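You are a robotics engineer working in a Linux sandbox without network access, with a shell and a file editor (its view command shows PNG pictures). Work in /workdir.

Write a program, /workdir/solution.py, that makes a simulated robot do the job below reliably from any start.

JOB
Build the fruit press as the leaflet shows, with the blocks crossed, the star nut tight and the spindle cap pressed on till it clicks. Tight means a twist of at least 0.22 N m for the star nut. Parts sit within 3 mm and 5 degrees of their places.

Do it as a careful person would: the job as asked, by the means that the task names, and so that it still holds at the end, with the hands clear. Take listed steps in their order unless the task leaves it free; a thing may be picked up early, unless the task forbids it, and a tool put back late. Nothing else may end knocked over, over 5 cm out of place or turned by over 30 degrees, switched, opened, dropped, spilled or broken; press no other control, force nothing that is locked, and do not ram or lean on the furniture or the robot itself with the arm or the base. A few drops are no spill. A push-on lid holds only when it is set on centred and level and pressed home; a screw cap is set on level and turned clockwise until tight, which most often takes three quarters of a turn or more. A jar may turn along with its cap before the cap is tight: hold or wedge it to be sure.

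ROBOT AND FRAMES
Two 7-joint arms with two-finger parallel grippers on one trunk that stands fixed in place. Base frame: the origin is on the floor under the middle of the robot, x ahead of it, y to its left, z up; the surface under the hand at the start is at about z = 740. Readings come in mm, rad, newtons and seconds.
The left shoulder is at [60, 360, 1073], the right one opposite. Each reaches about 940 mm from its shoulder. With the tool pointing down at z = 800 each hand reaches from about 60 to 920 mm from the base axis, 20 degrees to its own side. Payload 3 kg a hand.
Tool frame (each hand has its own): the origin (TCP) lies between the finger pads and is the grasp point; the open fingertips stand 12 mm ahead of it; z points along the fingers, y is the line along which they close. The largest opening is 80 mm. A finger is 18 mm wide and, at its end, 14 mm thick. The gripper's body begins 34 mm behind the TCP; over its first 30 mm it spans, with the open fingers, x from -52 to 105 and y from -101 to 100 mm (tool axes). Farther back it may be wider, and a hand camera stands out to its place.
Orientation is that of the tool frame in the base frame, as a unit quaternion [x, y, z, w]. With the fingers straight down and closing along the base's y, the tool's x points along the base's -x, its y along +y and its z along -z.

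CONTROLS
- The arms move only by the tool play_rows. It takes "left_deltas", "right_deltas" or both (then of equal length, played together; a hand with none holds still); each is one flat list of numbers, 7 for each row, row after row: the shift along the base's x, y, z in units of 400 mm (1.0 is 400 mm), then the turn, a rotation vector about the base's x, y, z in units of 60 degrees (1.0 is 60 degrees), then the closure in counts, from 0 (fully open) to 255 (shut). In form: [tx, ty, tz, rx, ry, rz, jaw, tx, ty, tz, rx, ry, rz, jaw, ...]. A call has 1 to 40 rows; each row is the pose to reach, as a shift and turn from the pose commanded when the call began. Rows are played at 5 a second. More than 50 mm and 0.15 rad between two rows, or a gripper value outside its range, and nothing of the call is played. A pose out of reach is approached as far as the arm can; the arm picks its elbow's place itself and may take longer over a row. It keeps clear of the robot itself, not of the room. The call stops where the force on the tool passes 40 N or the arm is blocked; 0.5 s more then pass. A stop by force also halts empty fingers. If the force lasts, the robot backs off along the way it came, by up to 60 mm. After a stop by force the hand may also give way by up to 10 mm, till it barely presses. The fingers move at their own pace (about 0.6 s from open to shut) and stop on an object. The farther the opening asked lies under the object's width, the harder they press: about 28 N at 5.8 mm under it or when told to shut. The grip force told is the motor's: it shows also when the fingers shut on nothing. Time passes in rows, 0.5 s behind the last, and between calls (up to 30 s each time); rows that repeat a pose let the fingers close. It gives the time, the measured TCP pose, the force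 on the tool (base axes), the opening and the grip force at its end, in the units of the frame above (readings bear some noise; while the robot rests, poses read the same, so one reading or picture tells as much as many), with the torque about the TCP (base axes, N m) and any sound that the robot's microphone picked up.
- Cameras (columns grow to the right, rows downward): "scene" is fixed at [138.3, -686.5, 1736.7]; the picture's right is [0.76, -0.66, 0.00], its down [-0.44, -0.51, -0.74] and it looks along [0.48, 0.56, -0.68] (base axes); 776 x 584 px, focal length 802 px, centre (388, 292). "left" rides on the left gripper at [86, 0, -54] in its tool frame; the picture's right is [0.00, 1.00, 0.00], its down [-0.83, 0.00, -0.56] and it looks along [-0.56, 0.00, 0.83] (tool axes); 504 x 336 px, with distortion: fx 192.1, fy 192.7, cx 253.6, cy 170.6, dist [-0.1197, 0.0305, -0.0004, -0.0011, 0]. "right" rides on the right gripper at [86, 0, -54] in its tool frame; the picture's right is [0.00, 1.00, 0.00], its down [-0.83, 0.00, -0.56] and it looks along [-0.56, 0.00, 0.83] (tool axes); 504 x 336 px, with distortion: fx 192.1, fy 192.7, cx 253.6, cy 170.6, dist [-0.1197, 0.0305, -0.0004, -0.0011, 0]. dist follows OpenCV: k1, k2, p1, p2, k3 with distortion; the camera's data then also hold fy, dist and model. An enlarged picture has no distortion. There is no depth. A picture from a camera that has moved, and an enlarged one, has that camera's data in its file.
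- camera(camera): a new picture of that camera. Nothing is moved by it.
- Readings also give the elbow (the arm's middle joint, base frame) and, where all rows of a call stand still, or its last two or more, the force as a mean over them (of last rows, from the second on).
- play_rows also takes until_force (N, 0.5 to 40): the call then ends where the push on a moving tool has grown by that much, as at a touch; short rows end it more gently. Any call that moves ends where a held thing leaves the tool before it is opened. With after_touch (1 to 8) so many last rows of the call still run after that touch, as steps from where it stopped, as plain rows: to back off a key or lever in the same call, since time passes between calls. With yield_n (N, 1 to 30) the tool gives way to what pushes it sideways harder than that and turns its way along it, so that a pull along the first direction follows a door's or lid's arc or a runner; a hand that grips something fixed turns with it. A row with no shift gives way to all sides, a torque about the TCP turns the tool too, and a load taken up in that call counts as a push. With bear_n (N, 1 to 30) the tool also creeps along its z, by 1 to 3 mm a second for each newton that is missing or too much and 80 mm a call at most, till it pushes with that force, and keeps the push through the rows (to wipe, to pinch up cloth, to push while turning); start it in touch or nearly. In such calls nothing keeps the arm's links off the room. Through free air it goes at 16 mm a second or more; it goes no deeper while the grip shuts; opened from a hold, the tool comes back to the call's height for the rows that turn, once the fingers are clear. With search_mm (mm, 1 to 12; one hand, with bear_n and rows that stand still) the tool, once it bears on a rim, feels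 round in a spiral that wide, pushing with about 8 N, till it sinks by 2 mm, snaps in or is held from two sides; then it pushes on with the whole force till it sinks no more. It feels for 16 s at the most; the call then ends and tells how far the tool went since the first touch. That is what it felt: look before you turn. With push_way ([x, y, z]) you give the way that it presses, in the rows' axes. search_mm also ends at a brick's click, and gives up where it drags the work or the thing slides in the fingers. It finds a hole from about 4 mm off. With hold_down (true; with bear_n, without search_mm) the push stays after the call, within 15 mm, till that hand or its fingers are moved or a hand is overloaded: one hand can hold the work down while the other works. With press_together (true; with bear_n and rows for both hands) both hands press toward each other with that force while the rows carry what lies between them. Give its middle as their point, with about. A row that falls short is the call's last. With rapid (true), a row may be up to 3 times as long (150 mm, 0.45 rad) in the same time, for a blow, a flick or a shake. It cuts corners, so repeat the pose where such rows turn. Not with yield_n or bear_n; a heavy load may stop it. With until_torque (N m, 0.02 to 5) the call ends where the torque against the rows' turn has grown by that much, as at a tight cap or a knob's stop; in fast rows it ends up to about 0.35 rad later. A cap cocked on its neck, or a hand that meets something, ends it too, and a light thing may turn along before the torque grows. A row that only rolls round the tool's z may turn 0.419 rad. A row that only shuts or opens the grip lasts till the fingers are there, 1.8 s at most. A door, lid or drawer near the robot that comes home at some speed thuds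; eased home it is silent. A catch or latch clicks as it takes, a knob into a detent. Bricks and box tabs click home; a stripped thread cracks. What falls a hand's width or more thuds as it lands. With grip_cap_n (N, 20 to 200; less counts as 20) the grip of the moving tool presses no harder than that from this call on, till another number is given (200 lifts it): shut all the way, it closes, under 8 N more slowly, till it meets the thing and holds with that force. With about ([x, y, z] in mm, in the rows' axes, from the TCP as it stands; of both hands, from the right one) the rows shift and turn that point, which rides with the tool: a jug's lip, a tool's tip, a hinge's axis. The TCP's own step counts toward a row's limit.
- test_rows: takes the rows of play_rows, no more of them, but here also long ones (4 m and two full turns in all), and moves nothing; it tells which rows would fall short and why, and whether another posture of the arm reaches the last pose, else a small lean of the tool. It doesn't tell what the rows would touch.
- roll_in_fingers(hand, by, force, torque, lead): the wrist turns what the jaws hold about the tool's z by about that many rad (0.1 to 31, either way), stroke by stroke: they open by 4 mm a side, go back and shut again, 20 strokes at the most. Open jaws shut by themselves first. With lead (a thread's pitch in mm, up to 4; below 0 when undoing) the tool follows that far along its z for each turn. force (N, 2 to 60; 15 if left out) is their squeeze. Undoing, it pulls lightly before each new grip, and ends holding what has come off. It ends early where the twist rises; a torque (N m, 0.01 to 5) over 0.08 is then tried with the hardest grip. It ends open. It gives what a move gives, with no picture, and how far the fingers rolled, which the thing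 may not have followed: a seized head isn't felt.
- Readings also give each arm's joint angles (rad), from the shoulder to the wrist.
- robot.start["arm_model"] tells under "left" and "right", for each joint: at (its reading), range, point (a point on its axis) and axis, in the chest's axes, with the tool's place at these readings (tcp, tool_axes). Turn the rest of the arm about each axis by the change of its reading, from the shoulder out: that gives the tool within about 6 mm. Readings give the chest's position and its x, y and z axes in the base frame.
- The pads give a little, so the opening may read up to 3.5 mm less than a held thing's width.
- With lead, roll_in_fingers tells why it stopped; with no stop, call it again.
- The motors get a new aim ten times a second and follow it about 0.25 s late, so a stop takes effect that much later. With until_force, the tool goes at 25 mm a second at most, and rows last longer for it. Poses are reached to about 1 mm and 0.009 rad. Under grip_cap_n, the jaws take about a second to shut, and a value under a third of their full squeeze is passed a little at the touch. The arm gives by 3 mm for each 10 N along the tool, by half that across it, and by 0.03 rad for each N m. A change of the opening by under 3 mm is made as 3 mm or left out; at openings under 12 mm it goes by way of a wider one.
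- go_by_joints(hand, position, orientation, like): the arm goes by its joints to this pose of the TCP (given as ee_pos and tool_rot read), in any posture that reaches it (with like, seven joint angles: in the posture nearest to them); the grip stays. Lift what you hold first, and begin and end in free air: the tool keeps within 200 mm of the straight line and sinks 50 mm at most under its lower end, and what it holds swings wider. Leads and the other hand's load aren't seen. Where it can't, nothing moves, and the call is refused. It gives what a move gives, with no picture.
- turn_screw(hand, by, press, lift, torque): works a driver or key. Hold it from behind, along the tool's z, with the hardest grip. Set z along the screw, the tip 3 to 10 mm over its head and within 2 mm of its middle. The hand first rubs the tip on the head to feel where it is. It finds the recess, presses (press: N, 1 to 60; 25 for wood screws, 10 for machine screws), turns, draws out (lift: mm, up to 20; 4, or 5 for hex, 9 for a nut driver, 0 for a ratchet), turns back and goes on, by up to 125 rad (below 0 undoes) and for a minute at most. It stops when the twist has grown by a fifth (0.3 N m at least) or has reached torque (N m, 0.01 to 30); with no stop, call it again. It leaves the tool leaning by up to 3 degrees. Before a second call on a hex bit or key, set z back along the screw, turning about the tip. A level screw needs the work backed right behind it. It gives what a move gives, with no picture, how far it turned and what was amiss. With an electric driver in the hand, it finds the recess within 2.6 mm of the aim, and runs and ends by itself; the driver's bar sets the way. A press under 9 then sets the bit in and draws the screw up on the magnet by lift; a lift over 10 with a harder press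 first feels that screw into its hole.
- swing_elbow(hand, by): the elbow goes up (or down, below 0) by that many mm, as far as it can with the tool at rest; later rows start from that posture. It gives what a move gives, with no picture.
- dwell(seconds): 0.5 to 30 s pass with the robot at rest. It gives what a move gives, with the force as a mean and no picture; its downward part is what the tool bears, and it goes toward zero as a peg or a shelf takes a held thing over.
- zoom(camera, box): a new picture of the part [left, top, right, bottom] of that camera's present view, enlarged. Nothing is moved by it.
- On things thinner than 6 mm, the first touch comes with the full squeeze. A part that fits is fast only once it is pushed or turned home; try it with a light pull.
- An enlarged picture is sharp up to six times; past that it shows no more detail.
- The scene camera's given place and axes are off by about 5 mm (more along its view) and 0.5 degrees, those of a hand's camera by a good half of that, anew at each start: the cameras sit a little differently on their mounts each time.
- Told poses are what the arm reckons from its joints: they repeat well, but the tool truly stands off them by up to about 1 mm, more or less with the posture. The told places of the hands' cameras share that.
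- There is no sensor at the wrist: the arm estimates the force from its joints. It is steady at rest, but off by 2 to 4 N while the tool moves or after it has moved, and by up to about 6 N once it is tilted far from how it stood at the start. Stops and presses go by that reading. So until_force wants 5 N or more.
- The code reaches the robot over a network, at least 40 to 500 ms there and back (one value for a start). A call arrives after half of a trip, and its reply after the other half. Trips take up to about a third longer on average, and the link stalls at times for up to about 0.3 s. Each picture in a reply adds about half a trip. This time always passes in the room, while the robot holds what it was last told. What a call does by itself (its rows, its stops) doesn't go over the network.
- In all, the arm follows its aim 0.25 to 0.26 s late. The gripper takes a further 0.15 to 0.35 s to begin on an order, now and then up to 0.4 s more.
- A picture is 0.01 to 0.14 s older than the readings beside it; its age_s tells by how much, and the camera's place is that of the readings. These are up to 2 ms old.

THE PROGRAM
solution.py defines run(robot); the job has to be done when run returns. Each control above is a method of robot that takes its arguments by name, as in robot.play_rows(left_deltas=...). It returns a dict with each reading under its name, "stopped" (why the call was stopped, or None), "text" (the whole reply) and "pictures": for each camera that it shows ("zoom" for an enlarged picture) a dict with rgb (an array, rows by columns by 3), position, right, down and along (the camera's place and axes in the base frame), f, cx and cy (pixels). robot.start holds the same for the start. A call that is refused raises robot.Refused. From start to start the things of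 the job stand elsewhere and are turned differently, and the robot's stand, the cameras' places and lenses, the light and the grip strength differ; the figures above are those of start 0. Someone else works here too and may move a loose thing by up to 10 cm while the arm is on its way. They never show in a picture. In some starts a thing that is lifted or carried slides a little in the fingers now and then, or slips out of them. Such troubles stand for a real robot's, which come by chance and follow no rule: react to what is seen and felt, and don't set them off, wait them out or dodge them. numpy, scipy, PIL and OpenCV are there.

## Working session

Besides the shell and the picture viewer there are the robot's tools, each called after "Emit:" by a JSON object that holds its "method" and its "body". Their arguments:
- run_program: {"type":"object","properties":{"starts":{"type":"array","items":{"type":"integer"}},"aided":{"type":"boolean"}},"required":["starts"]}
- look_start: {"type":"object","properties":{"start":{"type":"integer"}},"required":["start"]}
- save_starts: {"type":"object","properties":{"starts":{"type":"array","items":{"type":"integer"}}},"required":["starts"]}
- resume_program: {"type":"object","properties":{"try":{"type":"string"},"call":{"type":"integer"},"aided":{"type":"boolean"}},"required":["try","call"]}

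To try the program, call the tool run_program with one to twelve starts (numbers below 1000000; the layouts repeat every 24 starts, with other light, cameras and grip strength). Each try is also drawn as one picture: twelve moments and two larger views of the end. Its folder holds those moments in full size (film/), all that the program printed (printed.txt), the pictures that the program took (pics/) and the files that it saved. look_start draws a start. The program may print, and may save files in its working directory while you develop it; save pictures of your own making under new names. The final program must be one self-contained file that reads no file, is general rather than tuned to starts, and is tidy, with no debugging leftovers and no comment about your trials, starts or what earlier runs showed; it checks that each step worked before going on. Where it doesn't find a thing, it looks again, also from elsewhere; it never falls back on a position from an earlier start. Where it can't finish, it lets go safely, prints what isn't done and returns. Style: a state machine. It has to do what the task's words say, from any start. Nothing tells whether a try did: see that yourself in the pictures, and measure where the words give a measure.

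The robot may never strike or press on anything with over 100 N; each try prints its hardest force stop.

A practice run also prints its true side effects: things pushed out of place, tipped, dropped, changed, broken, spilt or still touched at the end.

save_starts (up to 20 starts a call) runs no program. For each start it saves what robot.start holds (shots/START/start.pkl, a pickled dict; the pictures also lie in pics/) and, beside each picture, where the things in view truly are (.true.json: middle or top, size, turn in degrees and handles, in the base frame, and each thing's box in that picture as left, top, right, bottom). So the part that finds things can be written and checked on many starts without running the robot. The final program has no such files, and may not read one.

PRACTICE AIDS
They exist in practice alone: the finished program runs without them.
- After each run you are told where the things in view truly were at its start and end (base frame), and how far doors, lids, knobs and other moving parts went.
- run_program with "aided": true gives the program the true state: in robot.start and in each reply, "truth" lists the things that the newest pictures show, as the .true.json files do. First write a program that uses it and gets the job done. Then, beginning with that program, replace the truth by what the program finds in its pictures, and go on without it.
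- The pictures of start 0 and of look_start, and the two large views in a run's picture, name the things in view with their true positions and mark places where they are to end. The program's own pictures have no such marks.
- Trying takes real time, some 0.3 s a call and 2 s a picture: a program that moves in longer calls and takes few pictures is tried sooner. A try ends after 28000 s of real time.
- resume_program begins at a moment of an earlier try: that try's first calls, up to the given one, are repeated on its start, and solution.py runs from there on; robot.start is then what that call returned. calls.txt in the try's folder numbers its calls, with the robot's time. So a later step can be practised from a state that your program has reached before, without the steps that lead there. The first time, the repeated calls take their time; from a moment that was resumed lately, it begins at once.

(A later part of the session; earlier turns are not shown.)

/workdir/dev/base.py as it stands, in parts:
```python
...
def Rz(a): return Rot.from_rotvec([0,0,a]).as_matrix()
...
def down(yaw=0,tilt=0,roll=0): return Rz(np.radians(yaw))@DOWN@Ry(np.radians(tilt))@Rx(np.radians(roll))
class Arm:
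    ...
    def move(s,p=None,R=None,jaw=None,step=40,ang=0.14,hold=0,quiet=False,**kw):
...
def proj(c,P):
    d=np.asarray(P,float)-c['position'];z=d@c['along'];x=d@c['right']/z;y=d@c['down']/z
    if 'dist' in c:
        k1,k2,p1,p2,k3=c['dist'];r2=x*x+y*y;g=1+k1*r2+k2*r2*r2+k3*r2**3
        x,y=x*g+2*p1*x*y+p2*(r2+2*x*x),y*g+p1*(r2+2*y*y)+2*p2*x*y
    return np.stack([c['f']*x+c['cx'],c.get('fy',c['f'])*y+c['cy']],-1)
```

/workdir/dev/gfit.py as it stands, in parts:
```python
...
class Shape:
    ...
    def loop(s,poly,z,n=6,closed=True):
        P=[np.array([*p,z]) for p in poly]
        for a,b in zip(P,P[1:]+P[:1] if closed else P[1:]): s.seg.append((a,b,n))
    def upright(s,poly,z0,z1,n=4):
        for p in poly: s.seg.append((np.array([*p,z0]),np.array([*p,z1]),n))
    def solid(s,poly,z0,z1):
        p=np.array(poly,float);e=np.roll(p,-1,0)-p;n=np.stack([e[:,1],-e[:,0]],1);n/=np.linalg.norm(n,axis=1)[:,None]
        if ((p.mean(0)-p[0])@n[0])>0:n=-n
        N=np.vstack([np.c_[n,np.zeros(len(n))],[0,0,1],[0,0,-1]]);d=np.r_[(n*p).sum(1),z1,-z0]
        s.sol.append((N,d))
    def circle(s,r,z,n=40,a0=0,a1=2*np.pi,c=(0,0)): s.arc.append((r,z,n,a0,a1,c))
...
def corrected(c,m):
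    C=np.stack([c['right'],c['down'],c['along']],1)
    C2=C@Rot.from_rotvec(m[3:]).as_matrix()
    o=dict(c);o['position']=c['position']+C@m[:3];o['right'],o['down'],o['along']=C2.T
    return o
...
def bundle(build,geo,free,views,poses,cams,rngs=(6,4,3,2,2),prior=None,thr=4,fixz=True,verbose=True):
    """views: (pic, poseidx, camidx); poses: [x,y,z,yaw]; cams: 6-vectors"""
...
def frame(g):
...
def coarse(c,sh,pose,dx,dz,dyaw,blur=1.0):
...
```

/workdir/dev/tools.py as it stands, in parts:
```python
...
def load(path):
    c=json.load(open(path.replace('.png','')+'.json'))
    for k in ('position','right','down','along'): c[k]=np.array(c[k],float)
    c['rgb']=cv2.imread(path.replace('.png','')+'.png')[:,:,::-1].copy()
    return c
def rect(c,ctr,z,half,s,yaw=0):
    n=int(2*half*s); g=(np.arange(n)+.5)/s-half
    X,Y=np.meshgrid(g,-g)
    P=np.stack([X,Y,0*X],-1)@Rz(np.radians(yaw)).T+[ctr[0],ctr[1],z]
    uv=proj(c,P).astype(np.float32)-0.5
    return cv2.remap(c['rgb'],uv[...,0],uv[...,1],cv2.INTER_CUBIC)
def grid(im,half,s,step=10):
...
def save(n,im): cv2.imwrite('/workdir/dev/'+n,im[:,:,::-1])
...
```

View /workdir/dev/m.png

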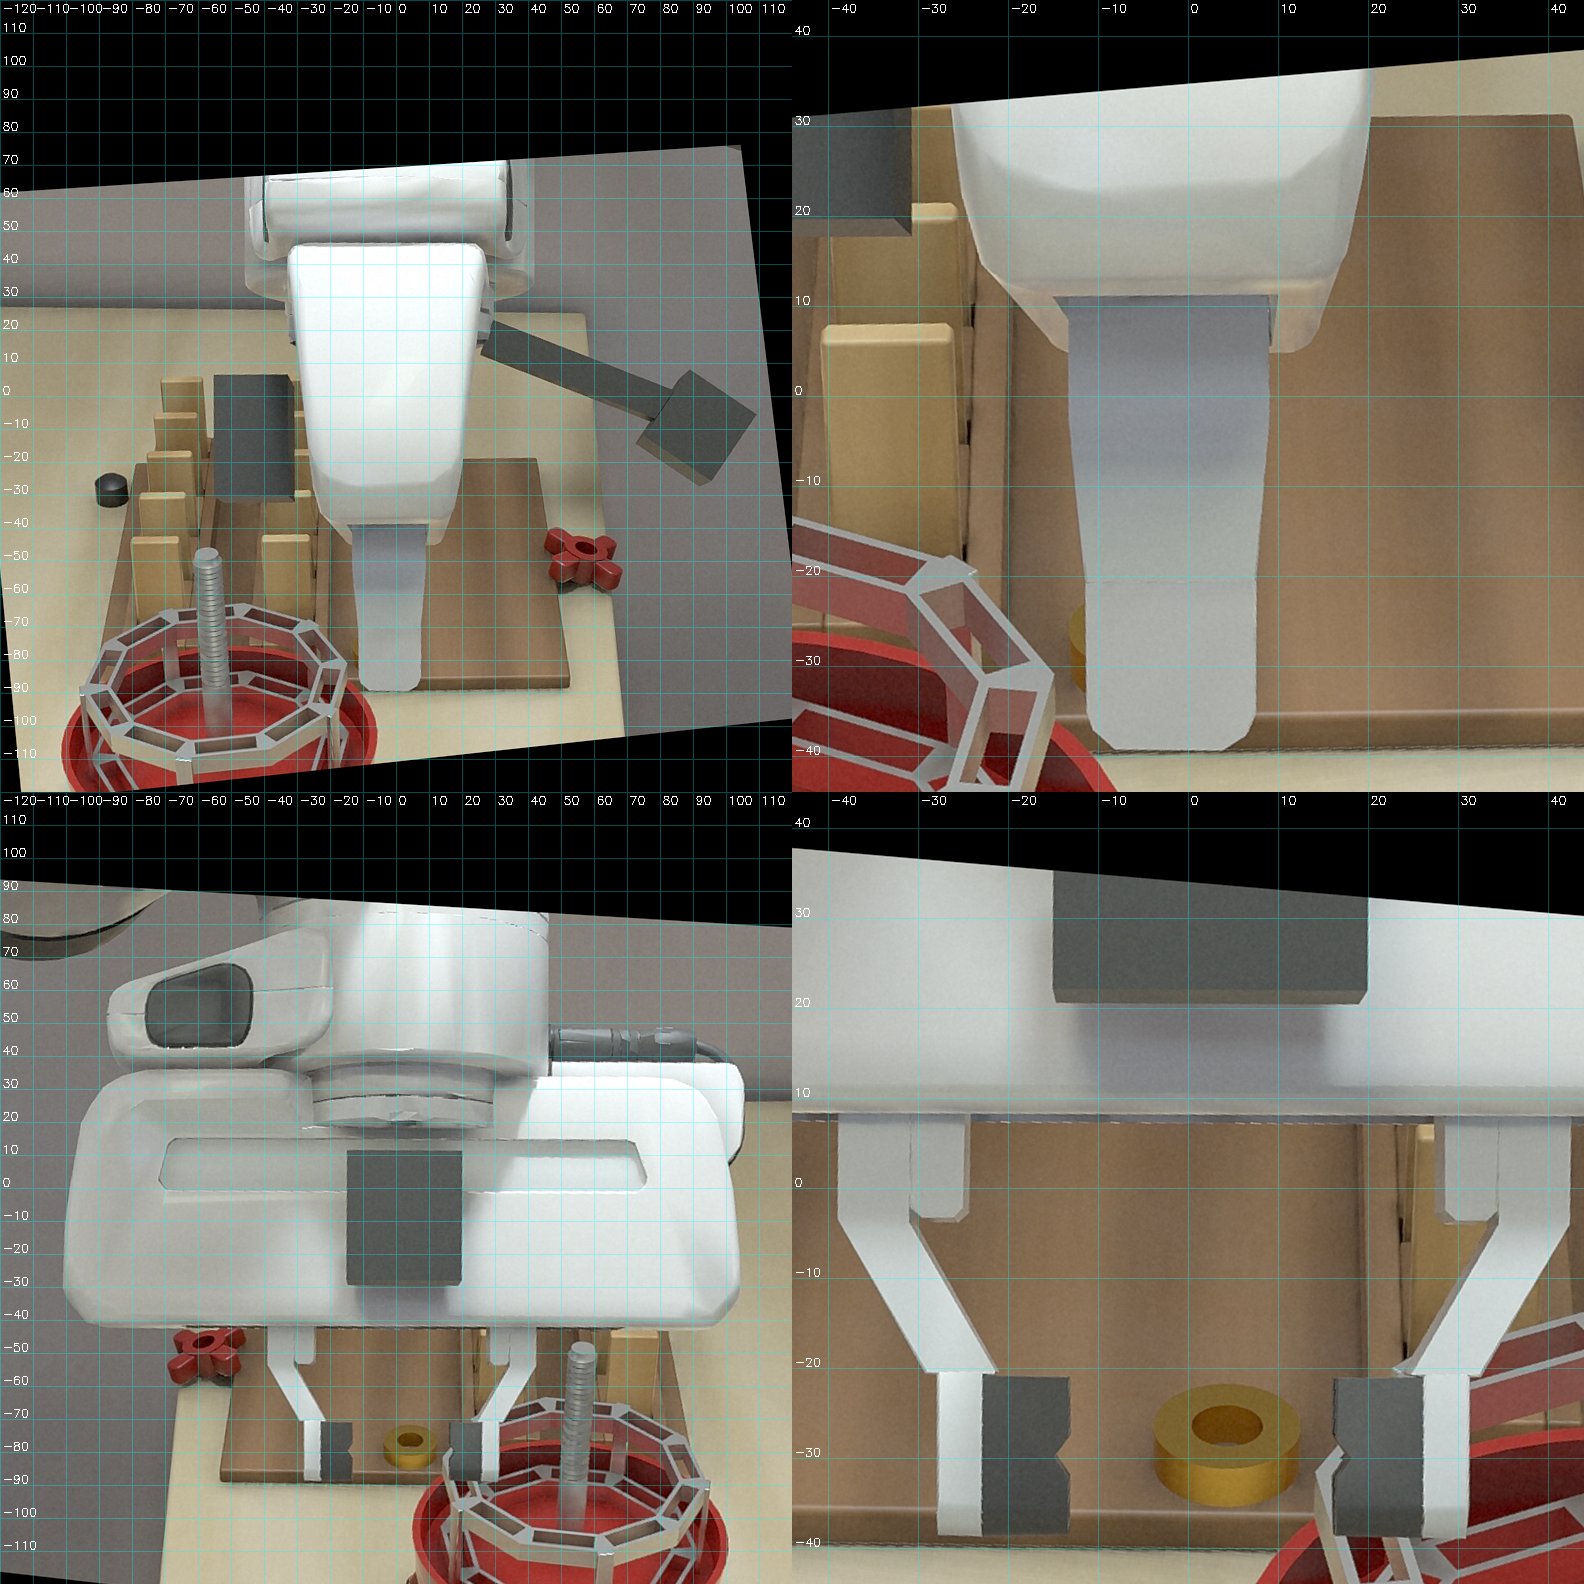

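View /workdir/dev/m2.png

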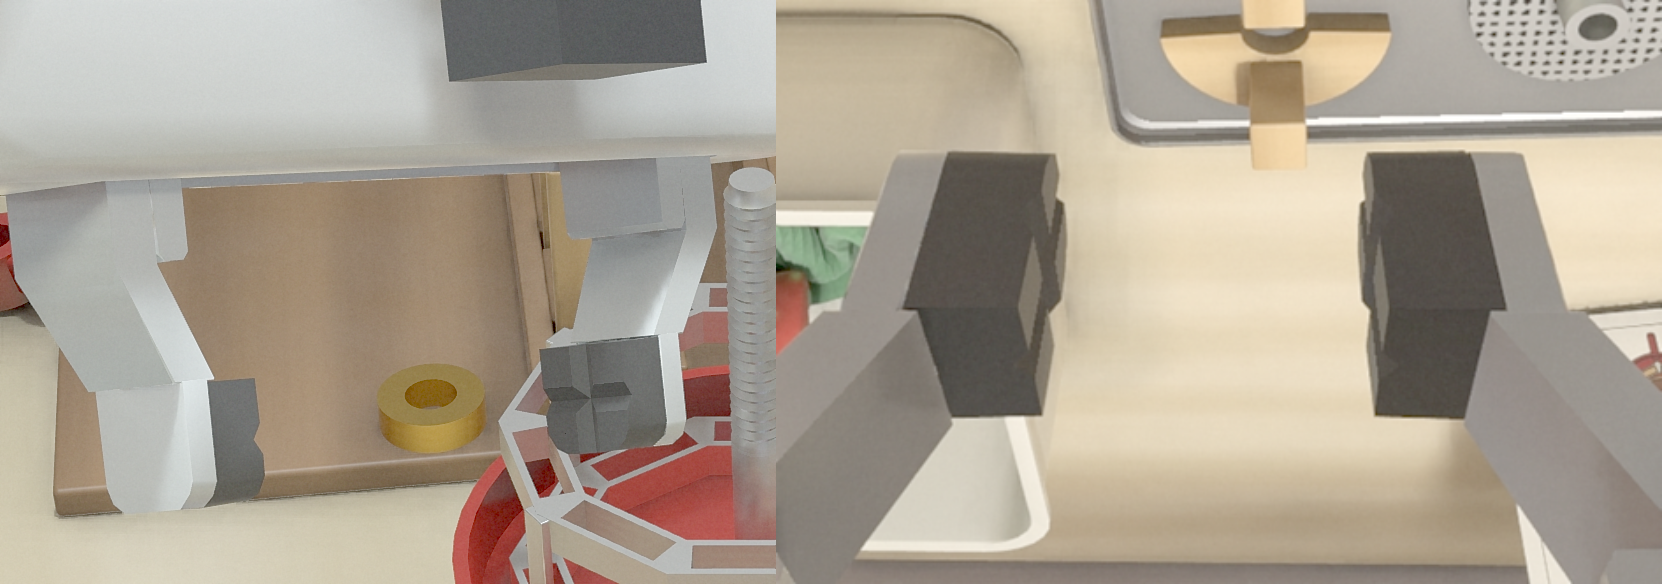

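```bash
cd /workdir; python3 - <<'EOF'
import pickle,numpy as np
from scipy.spatial.transform import Rotation as Rot
for s in range(12):
    st=pickle.load(open(f'shots/{s}/start.pkl','rb'))
    for h in ('left','right'):
        c=st['pictures'][h];m=st['arm_model'][h];A=np.array(st['chest axes']).T
        R=A@np.array(m['tool_axes']).T;p=np.array(st[h+'_ee_pos'])
        print(s,h,(R.T@(c['position']-p)).round(1),(R.T@c['right']).round(4),(R.T@c['along']).round(4),c['f'],c['fy'],c['cx'],c['cy'],c['dist'],c['rgb'].shape)
    if s==6:
        c=st['pictures']['scene']
        for u,v in ((256,450),(197,500),(351,459)):
            d=c['along']+c['right']*(u-c['cx'])/c['f']+c['down']*(v-c['cy'])/c['f'];print('   ',c['position']+d*(755-c['position'][2])/d[2])
EOF
```

```text
0 left [ 86.    0.1 -53.8] [ 1.2e-03  1.0e+00 -1.0e-04] [-5.617e-01  8.000e-04  8.273e-01] 192.1 192.7 253.6 170.6 [-0.1197  0.0305 -0.0004 -0.0011  0.    ] (336, 504, 3)
0 right [ 87.4   0.8 -53.7] [0.0013 1.     0.    ] [-5.619e-01  6.000e-04  8.272e-01] 192.1 192.7 253.6 170.6 [-0.1197  0.0305 -0.0004 -0.0011  0.    ] (336, 504, 3)
1 left [ 86.1  -0.7 -54. ] [ 3.e-04  1.e+00 -4.e-04] [-5.626e-01  5.000e-04  8.267e-01] 192.1 192.7 253.6 170.6 [-0.1197  0.0305 -0.0004 -0.0011  0.    ] (336, 504, 3)
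1 right [ 86.3   1.4 -53.9] [ 2.e-04  1.e+00 -4.e-04] [-5.629e-01  4.000e-04  8.266e-01] 192.1 192.7 253.6 170.6 [-0.1197  0.0305 -0.0004 -0.0011  0.    ] (336, 504, 3)
2 left [ 87.    0.2 -53.8] [ 7.e-04  1.e+00 -1.e-04] [-5.620e-01  5.000e-04  8.271e-01] 192.1 192.7 253.6 170.6 [-0.1197  0.0305 -0.0004 -0.0011  0.    ] (336, 504, 3)
2 right [ 83.7  -1.  -52.6] [ 8.e-04  1.e+00 -2.e-04] [-5.619e-01  6.000e-04  8.272e-01] 192.1 192.7 253.6 170.6 [-0.1197  0.0305 -0.0004 -0.0011  0.    ] (336, 504, 3)
3 left [ 86.3  -0.4 -53.7] [-1.8e-03  1.0e+00 -5.0e-04] [-5.627e-01 -6.000e-04  8.267e-01] 192.1 192.7 253.6 170.6 [-0.1197  0.0305 -0.0004 -0.0011  0.    ] (336, 504, 3)
3 right [ 85.9   1.4 -53.8] [-1.6e-03  1.0e+00 -7.0e-04] [-5.626e-01 -4.000e-04  8.268e-01] 192.1 192.7 253.6 170.6 [-0.1197  0.0305 -0.0004 -0.0011  0.    ] (336, 504, 3)
4 left [ 85.6  -0.1 -53.9] [-3.e-04  1.e+00 -1.e-03] [-5.614e-01  7.000e-04  8.276e-01] 192.1 192.7 253.6 170.6 [-0.1197  0.0305 -0.0004 -0.0011  0.    ] (336, 504, 3)
4 right [ 86.8   0.6 -53.9] [-4.0e-04  1.0e+00 -1.5e-03] [-0.5614  0.001   0.8275] 192.1 192.7 253.6 170.6 [-0.1197  0.0305 -0.0004 -0.0011  0.    ] (336, 504, 3)
5 left [ 86.2  -0.9 -54.1] [ 2.e-04  1.e+00 -1.e-04] [-5.623e-01  2.000e-04  8.269e-01] 192.1 192.7 253.6 170.6 [-0.1197  0.0305 -0.0004 -0.0011  0.    ] (336, 504, 3)
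5 right [ 86.1   1.3 -54. ] [ 3.e-04  1.e+00 -2.e-04] [-5.625e-01  3.000e-04  8.269e-01] 192.1 192.7 253.6 170.6 [-0.1197  0.0305 -0.0004 -0.0011  0.    ] (336, 504, 3)
6 left [ 85.8   0.4 -54. ] [1.e-04 1.e+00 7.e-04] [-5.620e-01 -5.000e-04  8.272e-01] 192.1 192.7 253.6 170.6 [-0.1197  0.0305 -0.0004 -0.0011  0.    ] (336, 504, 3)
6 right [ 87.3  -1.  -53.9] [4.e-04 1.e+00 7.e-04] [-5.617e-01 -3.000e-04  8.273e-01] 192.1 192.7 253.6 170.6 [-0.1197  0.0305 -0.0004 -0.0011  0.    ] (336, 504, 3)
    [642.52132928 391.5472687  755.        ]
    [598.82512878 479.38350182 755.        ]
    [600.00755593 272.14813729 755.        ]
7 left [ 86.7   0.1 -53.9] [-6.0e-04  1.0e+00 -1.1e-03] [-5.629e-01  5.000e-04  8.266e-01] 192.1 192.7 253.6 170.6 [-0.1197  0.0305 -0.0004 -0.0011  0.    ] (336, 504, 3)
7 right [ 84.6  -0.7 -54. ] [-5.0e-04  1.0e+00 -1.2e-03] [-5.627e-01  8.000e-04  8.267e-01] 192.1 192.7 253.6 170.6 [-0.1197  0.0305 -0.0004 -0.0011  0.    ] (336, 504, 3)
8 left [ 86.1  -0.7 -53.9] [4.e-04 1.e+00 0.e+00] [-5.621e-01  1.000e-04  8.270e-01] 192.1 192.7 253.6 170.6 [-0.1197  0.0305 -0.0004 -0.0011  0.    ] (336, 504, 3)
8 right [ 86.4   1.6 -53.8] [ 5.e-04  1.e+00 -2.e-04] [-5.619e-01  4.000e-04  8.273e-01] 192.1 192.7 253.6 170.6 [-0.1197  0.0305 -0.0004 -0.0011  0.    ] (336, 504, 3)
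9 left [ 86.4   0.4 -53.7] [ 0.0017  1.     -0.    ] [-0.5614  0.0009  0.8275] 192.1 192.7 253.6 170.6 [-0.1197  0.0305 -0.0004 -0.0011  0.    ] (336, 504, 3)
9 right [ 86.   -1.5 -53.7] [ 1.6e-03  1.0e+00 -1.0e-04] [-0.5613  0.001   0.8277] 192.1 192.7 253.6 170.6 [-0.1197  0.0305 -0.0004 -0.0011  0.    ] (336, 504, 3)
10 left [ 86.3   0.4 -53.9] [-0.0014  1.     -0.001 ] [-0.5629  0.      0.8265] 192.1 192.7 253.6 170.6 [-0.1197  0.0305 -0.0004 -0.0011  0.    ] (336, 504, 3)
10 right [ 86.9  -0.9 -53.9] [-1.3e-03  1.0e+00 -9.0e-04] [-5.627e-01  1.000e-04  8.267e-01] 192.1 192.7 253.6 170.6 [-0.1197  0.0305 -0.0004 -0.0011  0.    ] (336, 504, 3)
11 left [ 86.   -0.5 -53.9] [-1.3e-03  1.0e+00 -5.0e-04] [-5.628e-01 -3.000e-04  8.267e-01] 192.1 192.7 253.6 170.6 [-0.1197  0.0305 -0.0004 -0.0011  0.    ] (336, 504, 3)
11 right [ 86.5   1.3 -53.8] [-0.0014  1.      0.    ] [-0.5628 -0.0009  0.8265] 192.1 192.7 253.6 170.6 [-0.1197  0.0305 -0.0004 -0.0011  0.    ] (336, 504, 3)
```

```bash
cd /workdir; python3 - <<'EOF'
import pickle,numpy as np
for e in pickle.load(open('runs/005_start3/log.pkl','rb')):
    tag,n,p,R,pc,z=e[:6]
    C=np.stack([pc['right'],pc['down'],pc['along']],1)
    M=np.array([[0,1,0],[-.827,0,-.5622],[-.5622,0,.827]]).T
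    R2=C@M.T
    print(tag,n,(R2.T@(pc['position']-p)).round(2),(R2.T@(z['position']-p)).round(2),(R.T@pc['along']).round(4),(R.T@pc['right']).round(4))
EOF
cat > dev/e3.py <<'EOF'
def look(a,robot,P,yaw,tilt,dist,size,log,tag,aim=0.35,zmin=0):
    R=down(yaw,tilt);cam=R@[86,0,-54];al=R@[-aim,0,np.sqrt(1-aim*aim)]
    p=np.array(P,float)-al*dist-cam
    if p[2]<zmin: p=p-al*(zmin-p[2])/-al[2]
    a.move(p,R,hold=1)
    C=a.R@np.array([[0,1,0],[-.827,0,-.5622],[-.5622,0,.827]]).T
    pc=dict(position=a.p+a.R@[86,0,-54],right=C[:,0],down=C[:,1],along=C[:,2],f=192.1,fy=192.7,cx=253.6,cy=170.6,dist=[-0.1197,0.0305,-0.0004,-0.0011,0])
    u,v=proj(pc,P);half=max(28,192*size/np.linalg.norm(pc['position']-P))
    u=np.clip(u,half*1.5,504-half*1.5);v=np.clip(v,half,336-half)
    z=robot.zoom(camera=a.n,box=[u-half*1.5,v-half,u+half*1.5,v+half])
    log.append((tag,a.n,a.p.copy(),a.R.copy(),z['pictures']['zoom'],z.get('truth')))
def run(robot):
    L=Arm(robot,'left');Rr=Arm(robot,'right');log=[]
    Rr.move([550,-300,1050],down(0))
    for y,t in ((0,0),(-80,10),(60,10)): look(L,robot,[756,180,850],y,t,220,95,log,'frame',zmin=970)
    for P,tag,s in (([745,390,800],'stave',50),([642,391,757],'nut',40),([599,479,752],'washer',25),([600,272,750],'cap',25)):
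        for y,t,aim in ((0,0,.35),(-80,0,.5),(60,-15,.5),(0,25,.4)):
            look(L,robot,P,y,t,130,s,log,tag,aim,zmin=860 if tag=='stave' or (y,t)!=(0,0) else 820)
    L.move([550,450,1000],down(0))
    for P,tag,s in (([815,-36,752],'drain',60),([760,-162,765],'half',60),([650,-32,755],'block',55)):
        for y,t,aim in ((0,-10,.35),(-50,-10,.5),(80,0,.5),(20,-25,.5)):
            look(Rr,robot,P,y,t,160,s,log,tag,aim,zmin=840)
    pickle.dump(log,open('log.pkl','wb'))
EOF
cat dev/base.py dev/e3.py > solution.py
```

```text
a left [ 86.29  -0.5  -53.93] [ 86.39  -0.6  -53.93] [-5.621e-01  2.000e-04  8.271e-01] [-5.e-04  1.e+00 -5.e-04]
b left [ 86.21  -0.66 -53.9 ] [ 86.21  -0.66 -53.9 ] [-5.618e-01 -6.000e-04  8.273e-01] [-2.2e-03  1.0e+00 -7.0e-04]
c left [ 86.19  -0.4  -53.68] [ 86.23  -0.4  -53.59] [-0.5615 -0.0012  0.8275] [-7.0e-04  1.0e+00  1.1e-03]
d left [ 86.51  -0.2  -54.04] [ 86.47  -0.21 -54.14] [-5.626e-01 -3.000e-04  8.268e-01] [-4.e-04  1.e+00  1.e-04]
e left [ 86.58  -0.86 -54.09] [ 86.58  -0.86 -54.09] [-0.5618 -0.0012  0.8273] [-1.7e-03  1.0e+00  4.0e-04]
f left [ 86.45  -0.7  -53.96] [ 86.45  -0.7  -53.96] [-0.563  -0.0014  0.8264] [-1.7e-03  1.0e+00  4.0e-04]
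g left [ 86.45  -0.44 -53.9 ] [ 86.44  -0.44 -54.  ] [-0.5625 -0.0021  0.8267] [-0.0018  1.      0.0013]
h left [ 85.9   -0.54 -54.02] [ 85.9   -0.54 -54.02] [-5.629e-01  3.000e-04  8.266e-01] [-0.0015  1.     -0.0013]
side0 right [ 85.55  -0.34 -53.2 ] [ 85.55  -0.34 -53.2 ] [-0.5628 -0.0027  0.8266] [-8.0e-04  1.0e+00  2.7e-03]
side90 right [ 85.63  -0.55 -53.1 ] [ 85.63  -0.55 -53.1 ] [-0.5626 -0.0028  0.8268] [-9.0e-04  1.0e+00  2.8e-03]
```

Emit:
{"method": "run_program", "body": {"starts": [6], "aided": true}}

```text
start 6: the program ran to its end; ended at 107 s after 64 calls; force stops 0; side effects: none; picture: runs/007_start6/film.png
truly, at the start (base frame, mm): fruit press frame middle [749.0, 178.0, 833.0], turned -74.0 degrees; press stave middle [820.0, 540.0, 790.0], turned 0.0 degrees; press stave middle [820.0, 490.0, 790.0], turned 0.0 degrees; press stave middle [820.0, 440.0, 790.0], turned 0.0 degrees; press stave middle [820.0, 390.0, 790.0], turned 0.0 degrees; press stave middle [820.0, 340.0, 790.0], turned 0.0 degrees; press stave middle [745.0, 540.0, 790.0], turned 0.0 degrees; press stave middle [745.0, 490.0, 790.0], turned 0.0 degrees; press stave middle [745.0, 440.0, 790.0], turned 0.0 degrees; press stave middle [745.0, 390.0, 790.0], turned 0.0 degrees; press stave middle [745.0, 340.0, 790.0], turned 0.0 degrees; drain plate middle [815.0, -36.0, 753.0], turned -92.0 degrees; half plate middle [840.0, -164.0, 767.0], turned -92.0 degrees; press block middle [715.0, -33.0, 753.0], turned -92.0 degrees; half plate middle [760.0, -162.0, 767.0], turned -92.0 degrees; press block middle [650.0, -32.0, 753.0], turned -92.0 degrees
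truly, at the end (base frame, mm): fruit press frame middle [749.0, 178.0, 833.0], turned -74.0 degrees; press stave middle [820.0, 540.0, 790.0], turned 0.0 degrees; press stave middle [820.0, 490.0, 790.0], turned 0.0 degrees; press stave middle [820.0, 440.0, 790.0], turned 0.0 degrees; press stave middle [820.0, 390.0, 790.0], turned 0.0 degrees; press stave middle [820.0, 340.0, 790.0], turned 0.0 degrees; press stave middle [745.0, 540.0, 790.0], turned 0.0 degrees; press stave middle [745.0, 490.0, 790.0], turned 0.0 degrees; press stave middle [745.0, 440.0, 790.0], turned 0.0 degrees; press stave middle [745.0, 390.0, 790.0], turned 0.0 degrees; press stave middle [745.0, 340.0, 790.0], turned 0.0 degrees; drain plate middle [815.0, -36.0, 753.0], turned -92.0 degrees; half plate middle [840.0, -164.0, 767.0], turned -92.0 degrees; press block middle [715.0, -33.0, 753.0], turned -92.0 degrees; half plate middle [760.0, -162.0, 767.0], turned -92.0 degrees; press block middle [650.0, -32.0, 753.0], turned -92.0 degrees
real 1.9 []
right -> [827.9 -36.  851.6] err [-0.39 -0.3  -0.53] [-0.0042 -0.0017  0.0016] F [-0.6, 0.7, -1.2] w 80.0 None q [0.424, 1.223, -0.03, 0.717, -0.052, 1.042, 0.438] t 73.5 real 3.3 []
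right -> [807.4 -26.9 840. ] err [-1.77 -1.09 -0.2 ] [ 0.0015 -0.0007  0.0003] F [-0.1, 0.4, -1.0] w 80.0 None q [0.503, 1.379, -0.183, 0.442, 0.012, 1.283, 1.342] t 76.3 real 2.1 []
right -> [815.7 -32.  840. ] err [-5.    0.64 -0.3 ] [ 0.0213 -0.0733 -0.7948] F [0.5, 0.4, -1.6] w 80.0 None q [0.408, 1.344, 0.044, 0.499, -0.084, 1.237, -0.161] t 79.7 real 2.3 []
t: 79.7
left_ee_pos: [549.2, 449.8, 999.5]
left_tool_rot: [-0.002, 1.0, -0.001, 0.0]
left_contact_force: [0.3, -0.5, -0.4]
left_ft_torque: [-0.14, -0.01, -0.06]
left_grip_width: 80.0
left_grip_force: 0.0
left_joint angles: [-0.066, -0.059, -0.115, 2.337, -0.007, 0.864, -0.173]
left_elbow: [122.0, 37
right -> [774.7 -50.7 840. ] err [0.51 0.37 0.8 ] [ 0.001   0.0003 -0.0007] F [0.2, 1.4, -1.1] w 80.0 None q [0.464, 0.853, -0.061, 1.548, 0.035, 0.305, 0.054] t 82.0 real 1.4 []
right -> [ 772.9 -162.   864.6] err [-0.19 -0.1   0.27] [ 0.0005  0.0003 -0.006 ] F [0.5, 1.3, -1.1] w 80.0 None q [0.412, 0.761, -0.162, 1.541, 0.094, 0.681, 0.241] t 84.0 real 1.2 []
right -> [ 754.4 -155.3  849.3] err [0.14 0.48 0.28] [-0.0011 -0.0019 -0.0025] F [-1.2, -0.1, -0.7] w 80.0 None q [0.634, 0.822, -0.394, 1.515, 0.168, 0.794, 1.126] t 86.7 real 2.0 []
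right -> [ 761.  -156.1  849.6] err [0.56 0.49 0.54] [-0.0013  0.0015 -0.004 ] F [0.5, 2.1, -1.0] w 80.0 None q [0.194, 0.831, 0.119, 1.398, -0.11, 0.922, -1.052] t 91.3 real 3.0 []
right -> [ 731.5 -172.4  844.2] err [0.07 0.66 0.32] [ 0.0033  0.0011 -0.0025] F [0.5, 0.9, -0.7] w 80.0 None q [0.297, 0.646, -0.005, 1.929, 0.213, 0.134, -0.26] t 94.4 real 2.5 []
right -> [662.9 -32.  854.6] err [-0.39  0.4   0.87] [ 0.0003  0.0003 -0.004 ] F [0.8, 0.2, -1.9] w 80.0 None q [0.796, 0.654, -0.309, 1.791, 0.169, 0.576, 0.431] t 96.4 real 1.8 []
right -> [644.  -24.8 840. ] err [0.41 0.74 1.  ] [-0.0027 -0.0011 -0.0044] F [2.0, 0.7, -0.3] w 80.0 None q [1.037, 0.759, -0.546, 1.723, 0.281, 0.745, 1.292] t 99.1 real 2.4 []
right -> [651.  -26.3 840. ] err [-0.1   0.64  0.  ] [-0.0043 -0.001  -0.0053] F [1.4, -0.1, 0.7] w 80.0 None q [0.508, 0.688, 0.009, 1.682, -0.012, 0.773, -0.867] t 103.7 real 4.2 []
right -> [613.7 -45.2 840. ] err [0.29 0.01 0.3 ] [-0.0017 -0.0017 -0.0058] F [-0.1, 1.0, -0.2] w 80.0 None q [0.805, 0.555, -0.243, 2.157, 0.271, 0.021, 0.014] t 106.8 real 2.1 []
```

```bash
cd /workdir/dev; python3 - <<'EOF'
from tools import *
L=pickle.load(open('/workdir/runs/007_start6/log.pkl','rb'))
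ims=[cv2.resize(e[4]['rgb'],(480,320)) for e in L[3:]]
save('m.png',np.vstack([np.hstack(ims[k:k+4]) for k in range(0,16,4)]))
save('m2.png',np.vstack([np.hstack(ims[k:k+4]) for k in range(16,28,4)]))
for tag,n,p,R,z,_ in L:
    C=np.stack([z['right'],z['down'],z['along']],1)
    M=np.array([[0,1,0],[-.827,0,-.5622],[-.5622,0,.827]]).T
    R2=C@M.T
    print(tag,n,p,(z['position']-p-R2@[86.2,0,-53.9]).round(2),z['f'])
EOF
```

```text
frame left [ 765.   179.5 1001.9] [0.27 0.71 0.16] 352.6
frame left [762.  145.2 998.1] [0.31 0.25 0.35] 352.1
frame left [773.2 210.3 998.2] [ 0.21  0.61 -0.3 ] 353.0
stave left [785.4 390.2 868.2] [ 0.11 -0.07 -0.05] 402.6
stave left [748.6 370.  859.6] [0.14 0.4  0.02] 411.7
stave left [747.4 394.9 862.1] [ 0.14 -0.07 -0.11] 407.6
stave left [793.8 391.  860.6] [ 0.02  0.37 -0.02] 440.0
nut left [681.5 390.7 824.6] [-0.    0.29 -0.02] 512.1
nut left [640.5 395.7 859.7] [ 0.42  0.16 -0.11] 738.9
nut left [623.3 359.3 859.6] [0.1  0.8  0.41] 769.6
nut left [701.6 391.3 859.2] [ 0.28 -0.29  0.22] 758.6
washer left [639.1 479.1 820.5] [ 0.25  0.16 -0.09] 840.1
washer left [597.8 486.2 859.7] [-0.03  0.18  0.22] 1128.4
washer left [578.7 443.7 859.6] [-0.63  0.07 -0.17] 1130.3
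washer left [658.8 478.8 859.7] [ 0.14  0.07 -0.05] 1117.4
cap left [639.6 272.1 819.8] [ 0.12 -0.07 -0.14] 850.5
cap left [598.  281.  859.9] [0.19 0.04 0.19] 1128.4
cap left [578.1 234.8 859.9] [ 0.06  0.28 -0.11] 1130.3
cap left [658.8 272.6 860.2] [ 0.14  0.12 -0.42] 1117.4
drain right [827.5 -36.3 851.1] [-0.67 -1.04  0.19] 411.0
drain right [805.6 -28.  839.8] [-0.81 -1.32  0.1 ] 432.8
drain right [810.7 -31.4 839.7] [-0.99 -1.03 -0.22] 430.9
drain right [775.2 -50.3 840.8] [-1.08 -1.   -0.34] 463.4
half right [ 772.7 -162.1  864.9] [-0.77 -0.61 -0.18] 413.0
half right [ 754.5 -154.8  849.6] [-1.12 -1.08  0.16] 419.8
half right [ 761.6 -155.6  850.1] [-0.89 -0.96  0.13] 419.3
half right [ 731.6 -171.7  844.5] [-1.01 -1.39 -0.06] 419.3
block right [662.5 -31.6 855.5] [-0.16 -1.41 -0.61] 456.3
block right [644.4 -24.1 841. ] [-0.89 -1.26 -0.57] 466.5
block right [650.9 -25.7 840. ] [-1.01 -0.81 -0.04] 462.1
block right [614.  -45.2 840.3] [-0.79 -1.18  0.15] 492.6
```

View /workdir/dev/m.png

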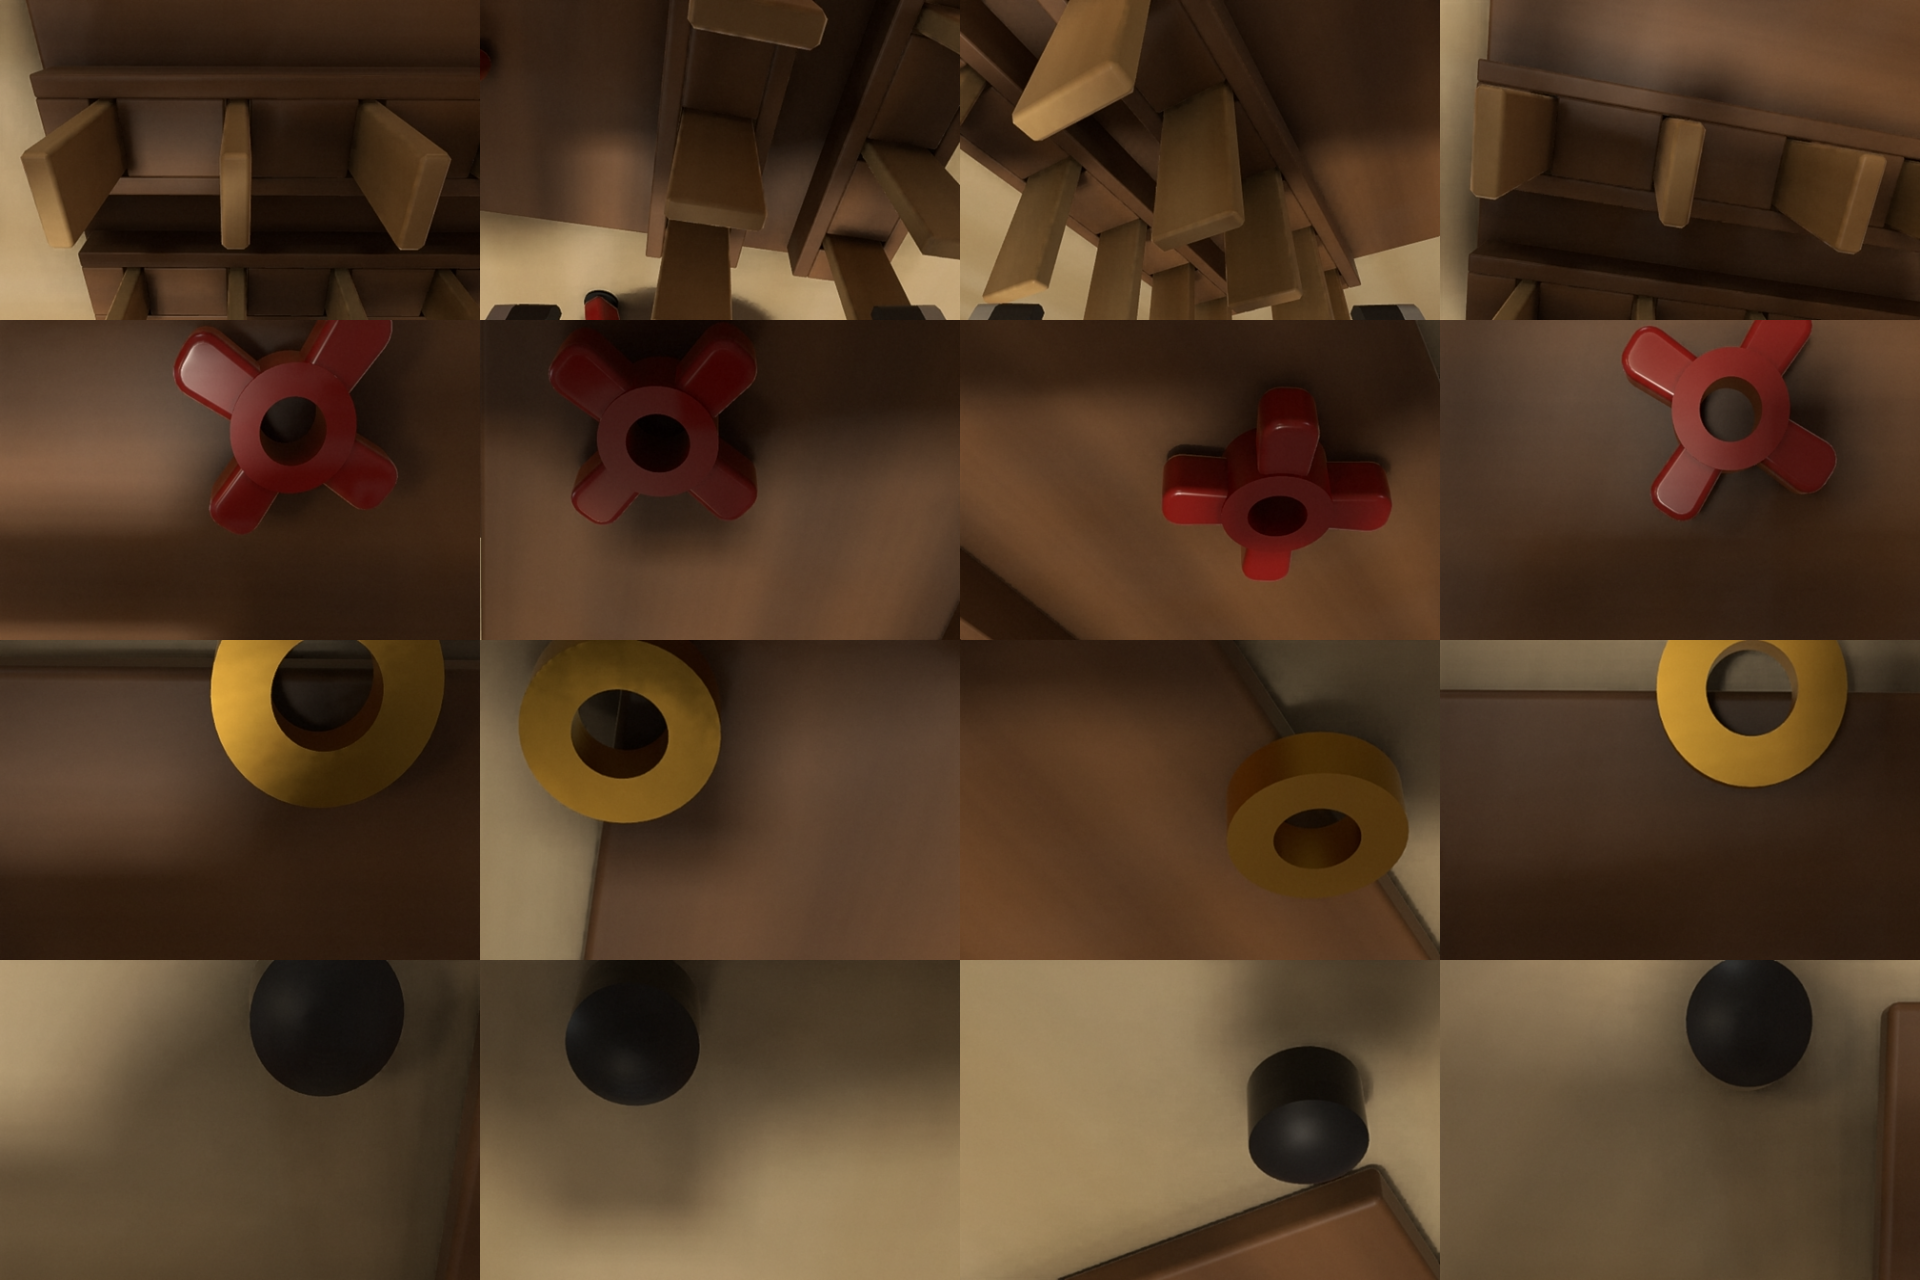

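View /workdir/dev/m2.png

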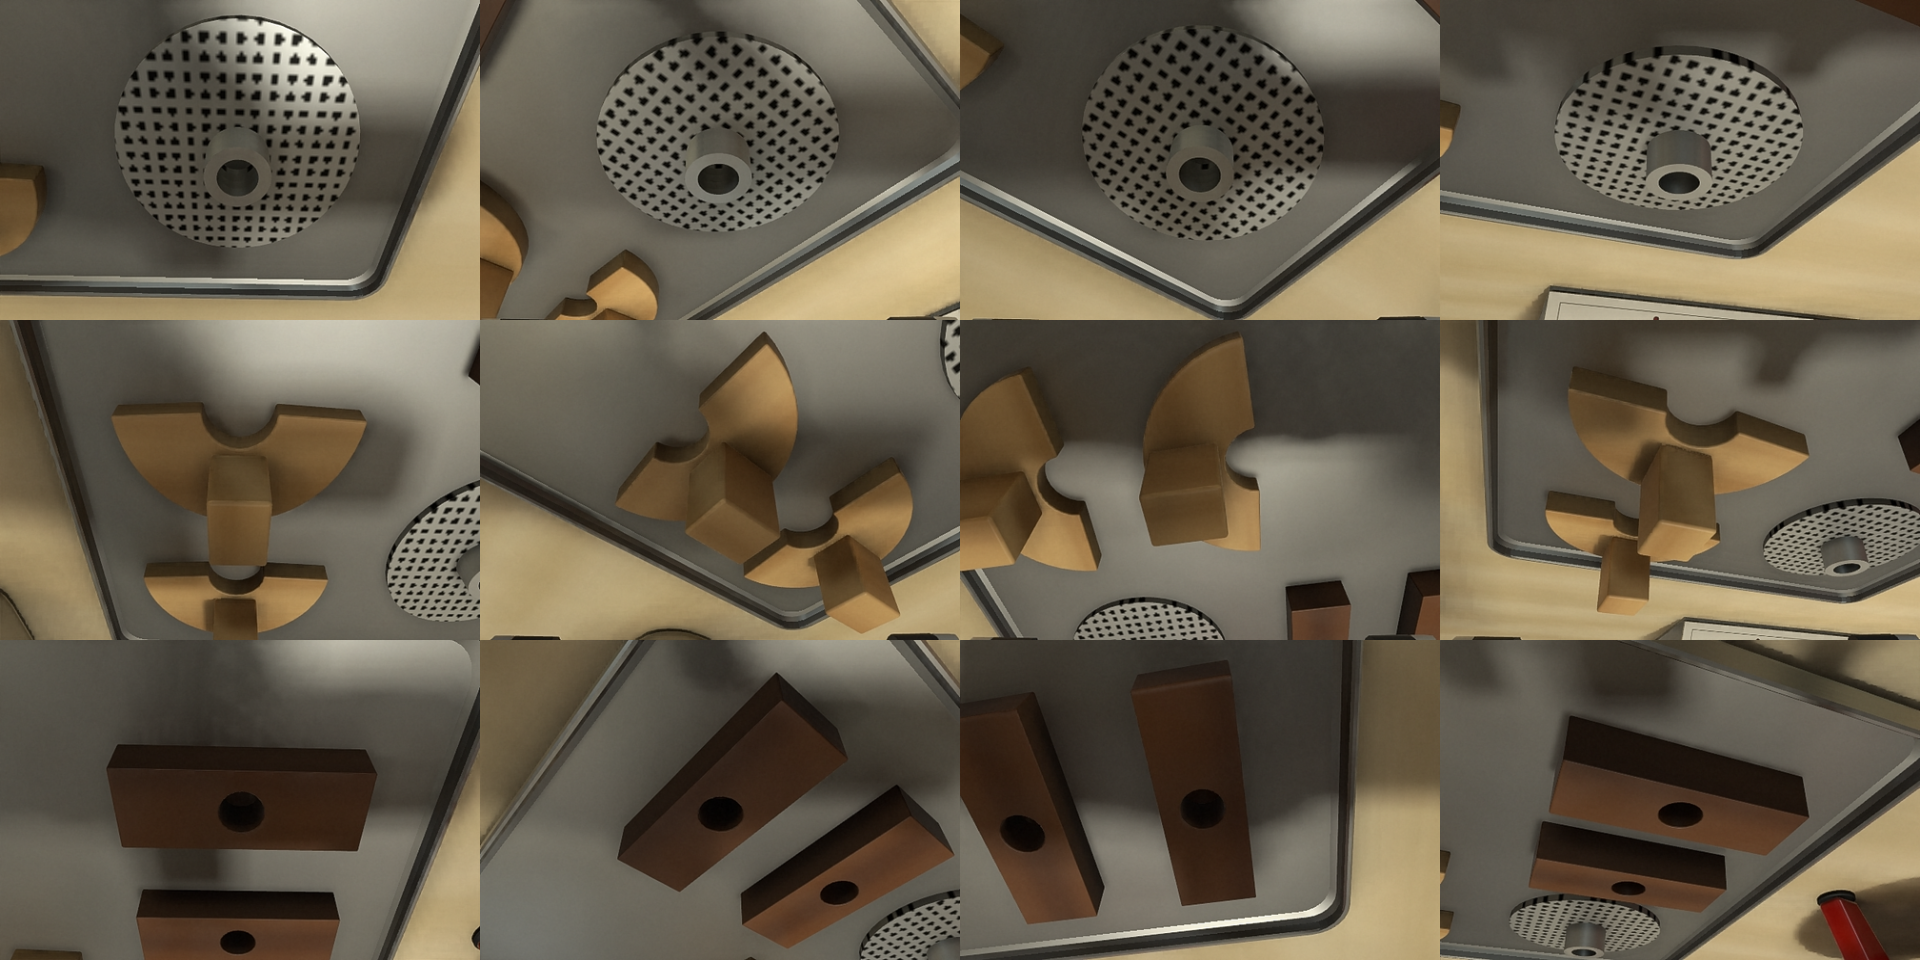

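```bash
cd /workdir/dev; export OMP_NUM_THREADS=1 OPENBLAS_NUM_THREADS=1; cat > g4.py <<'EOF'
from gfit import *
L=pickle.load(open('/workdir/runs/007_start6/log.pkl','rb'))
def pics(tag): return [e[4] for e in L if e[0]==tag]
G=dict(ri=49.83,ro=63.45,s0=52.17,s1=61.16,sh=14.6,zt1=113.5,zt0=103.5,zl1=69.3,zl0=59.5,zf=59.5,uw=3.9,ur=67.9,po=80.75,pi=76.66,zp=75,st=5.5,sr=7.05,zs=186.3)
def top(g):
    s=frame(g); s.seg=[e for e in s.seg if e[0][2]==g['zt1']]; s.sil=[];s.arc=[]; return s
def box(s,x0,x1,y0,y1,z0,z1,n=8):
    p=[(x0,y0),(x1,y0),(x1,y1),(x0,y1)];s.loop(p,z0,n);s.loop(p,z1,n);s.upright(p,z0,z1,5);s.solid(p,z0,z1)
def block(g):
    s=Shape();box(s,-g['l'],g['l'],-g['w'],g['w'],0,g['h'],12);s.circle(g['r'],g['h'],24);return s
def handeye(C,ps,Q):
    def res(x):
        return np.r_[np.concatenate([(proj(corrected(c,x[4:]),Q@Rz(x[3]).T+x[:3])-proj(c,Q@Rz(p[3]).T+p[:3])).ravel() for c,p in zip(C,ps)]),x[4:7]/10,x[7:]/.01,(x[2]-Z)/.1]
    r=least_squares(res,np.r_[np.mean(ps,0),np.zeros(6)]);print(r.x.round(4),r.fun.std());return r.x
if __name__=='__main__':
    C=pics('frame');ps=[]
    for c in C:
        b=coarse(c,top(G),[756,180,740,np.radians(-74)],np.arange(-8,8.1,.8),np.arange(-8,8,1),np.radians([-.7,.7]));print(b);ps.append(b[1])
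    g,ps,cs,ims=bundle(top,G,[],[(c,k,0) for k,c in enumerate(C)],ps,[[0]*6],rngs=(2,2),fixz=False,prior=[1e-4]*6)
    Z=740;x=handeye(C,ps,np.array([[50,0,114],[-50,0,114],[0,50,114],[0,-50,114.]]))
    g,ps,cl,ims=bundle(frame,G,[],[(c,0,0) for c in C],[x[:4]],[x[4:]],rngs=(2,2))
    C=pics('block');ps=[];B=dict(l=43,w=15,h=18,r=7.7)
    for c in C:
        b=coarse(c,block(B),[650,-32,744,np.radians(-92)],np.arange(-8,8.1,.8),np.arange(-8,8,1),np.radians([0]));print(b);ps.append(b[1])
    g,ps,cs,ims=bundle(block,B,['r'],[(c,k,0) for k,c in enumerate(C)],ps,[[0]*6],rngs=(4,2,2),fixz=False,prior=[1e-4]*6)
    Z=744;x=handeye(C,ps,np.array([[43,15,18],[-43,15,0],[43,-15,0],[-43,-15,18.]]))
    g,ps,cr,ims=bundle(block,g,['r','w','h'],[(c,0,0) for c in C],[x[:4]],[x[4:]],rngs=(3,2,2))
    pickle.dump((cl[0],cr[0]),open('g4.pkl','wb'))
    o=[]
    for tag,m,ctr,z,half in (('nut',cl,[632,402],768,40),('washer',cl,[585,492],760,25),('cap',cl,[586,284],757,25),('half',cr,[760,-162],754,52),('half',cr,[760,-162],790,52)):
        o.append(np.hstack([grid(rect(corrected(c,m[0]),ctr,z,half,200/half),half,200/half) for c in pics(tag)]))
    save('m.png',(255*(np.vstack(o)/255.)**.7).astype(np.uint8))
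EOF
time python3 g4.py
```

```text
(np.float64(0.4408729426432557), array([754.4       , 178.4       , 738.        ,  -1.30376095]))
(np.float64(0.44625714757914214), array([753.6       , 179.2       , 738.        ,  -1.30376095]))
(np.float64(0.45138759181083066), array([754.4       , 179.2       , 738.        ,  -1.30376095]))
rng 2 n 869 med 0.087
rng 2 n 869 med 0.077
{}
[[754.556 178.671 737.964  -1.302]
 [753.738 179.592 738.255  -1.301]
 [754.586 178.957 737.826  -1.301]]
[[-0. -0.  0.  0. -0. -0.]]
[ 7.543165e+02  1.793574e+02  7.400019e+02 -1.301200e+00  5.402000e-01
  9.283000e-01 -1.733200e+00 -4.000000e-04  1.000000e-04 -0.000000e+00] 0.14608837139183833
rng 2 n 2115 med 0.136
rng 2 n 2112 med 0.131
{}
[[754.287 179.374 740.005  -1.316]]
[[ 1.4817e+00  8.8560e-01 -1.7412e+00 -6.0000e-04 -7.5000e-03  1.2900e-02]]
(np.float64(0.41118713117535827), array([646.8       , -32.8       , 745.        ,  -1.60570291]))
(np.float64(0.3899176384886096), array([648.4       , -31.2       , 745.        ,  -1.60570291]))
(np.float64(0.40165489259353027), array([647.6       , -34.4       , 745.        ,  -1.60570291]))
(np.float64(0.4261084812639135), array([646.8       , -33.6       , 744.        ,  -1.60570291]))
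rng 4 n 412 med 0.168
rng 2 n 412 med 0.159
rng 2 n 412 med 0.152
{'r': (7.78, 0.02)}
[[646.722 -32.854 744.739  -1.595]
 [648.163 -31.443 745.041  -1.595]
 [647.515 -34.378 744.725  -1.595]
 [647.392 -33.472 743.767  -1.591]]
[[ 0.  0. -0. -0.  0.  0.]]
[ 6.485726e+02 -3.338690e+01  7.439911e+02 -1.597900e+00 -1.451300e+00
  2.529000e-01  1.676400e+00 -2.300000e-03  4.000000e-03  4.700000e-03] 0.5076245067781887
rng 3 n 411 med 0.319
rng 2 n 411 med 0.307
rng 2 n 411 med 0.305
{'r': (7.79, 0.03), 'w': (14.98, 0.03), 'h': (17.52, 0.07)}
[[648.588 -33.39  743.99   -1.597]]
[[-2.4674 -0.5974  2.2288 -0.0055  0.0102  0.0075]]
real	0m2.303s
user	0m2.074s
sys	0m0.285s
```

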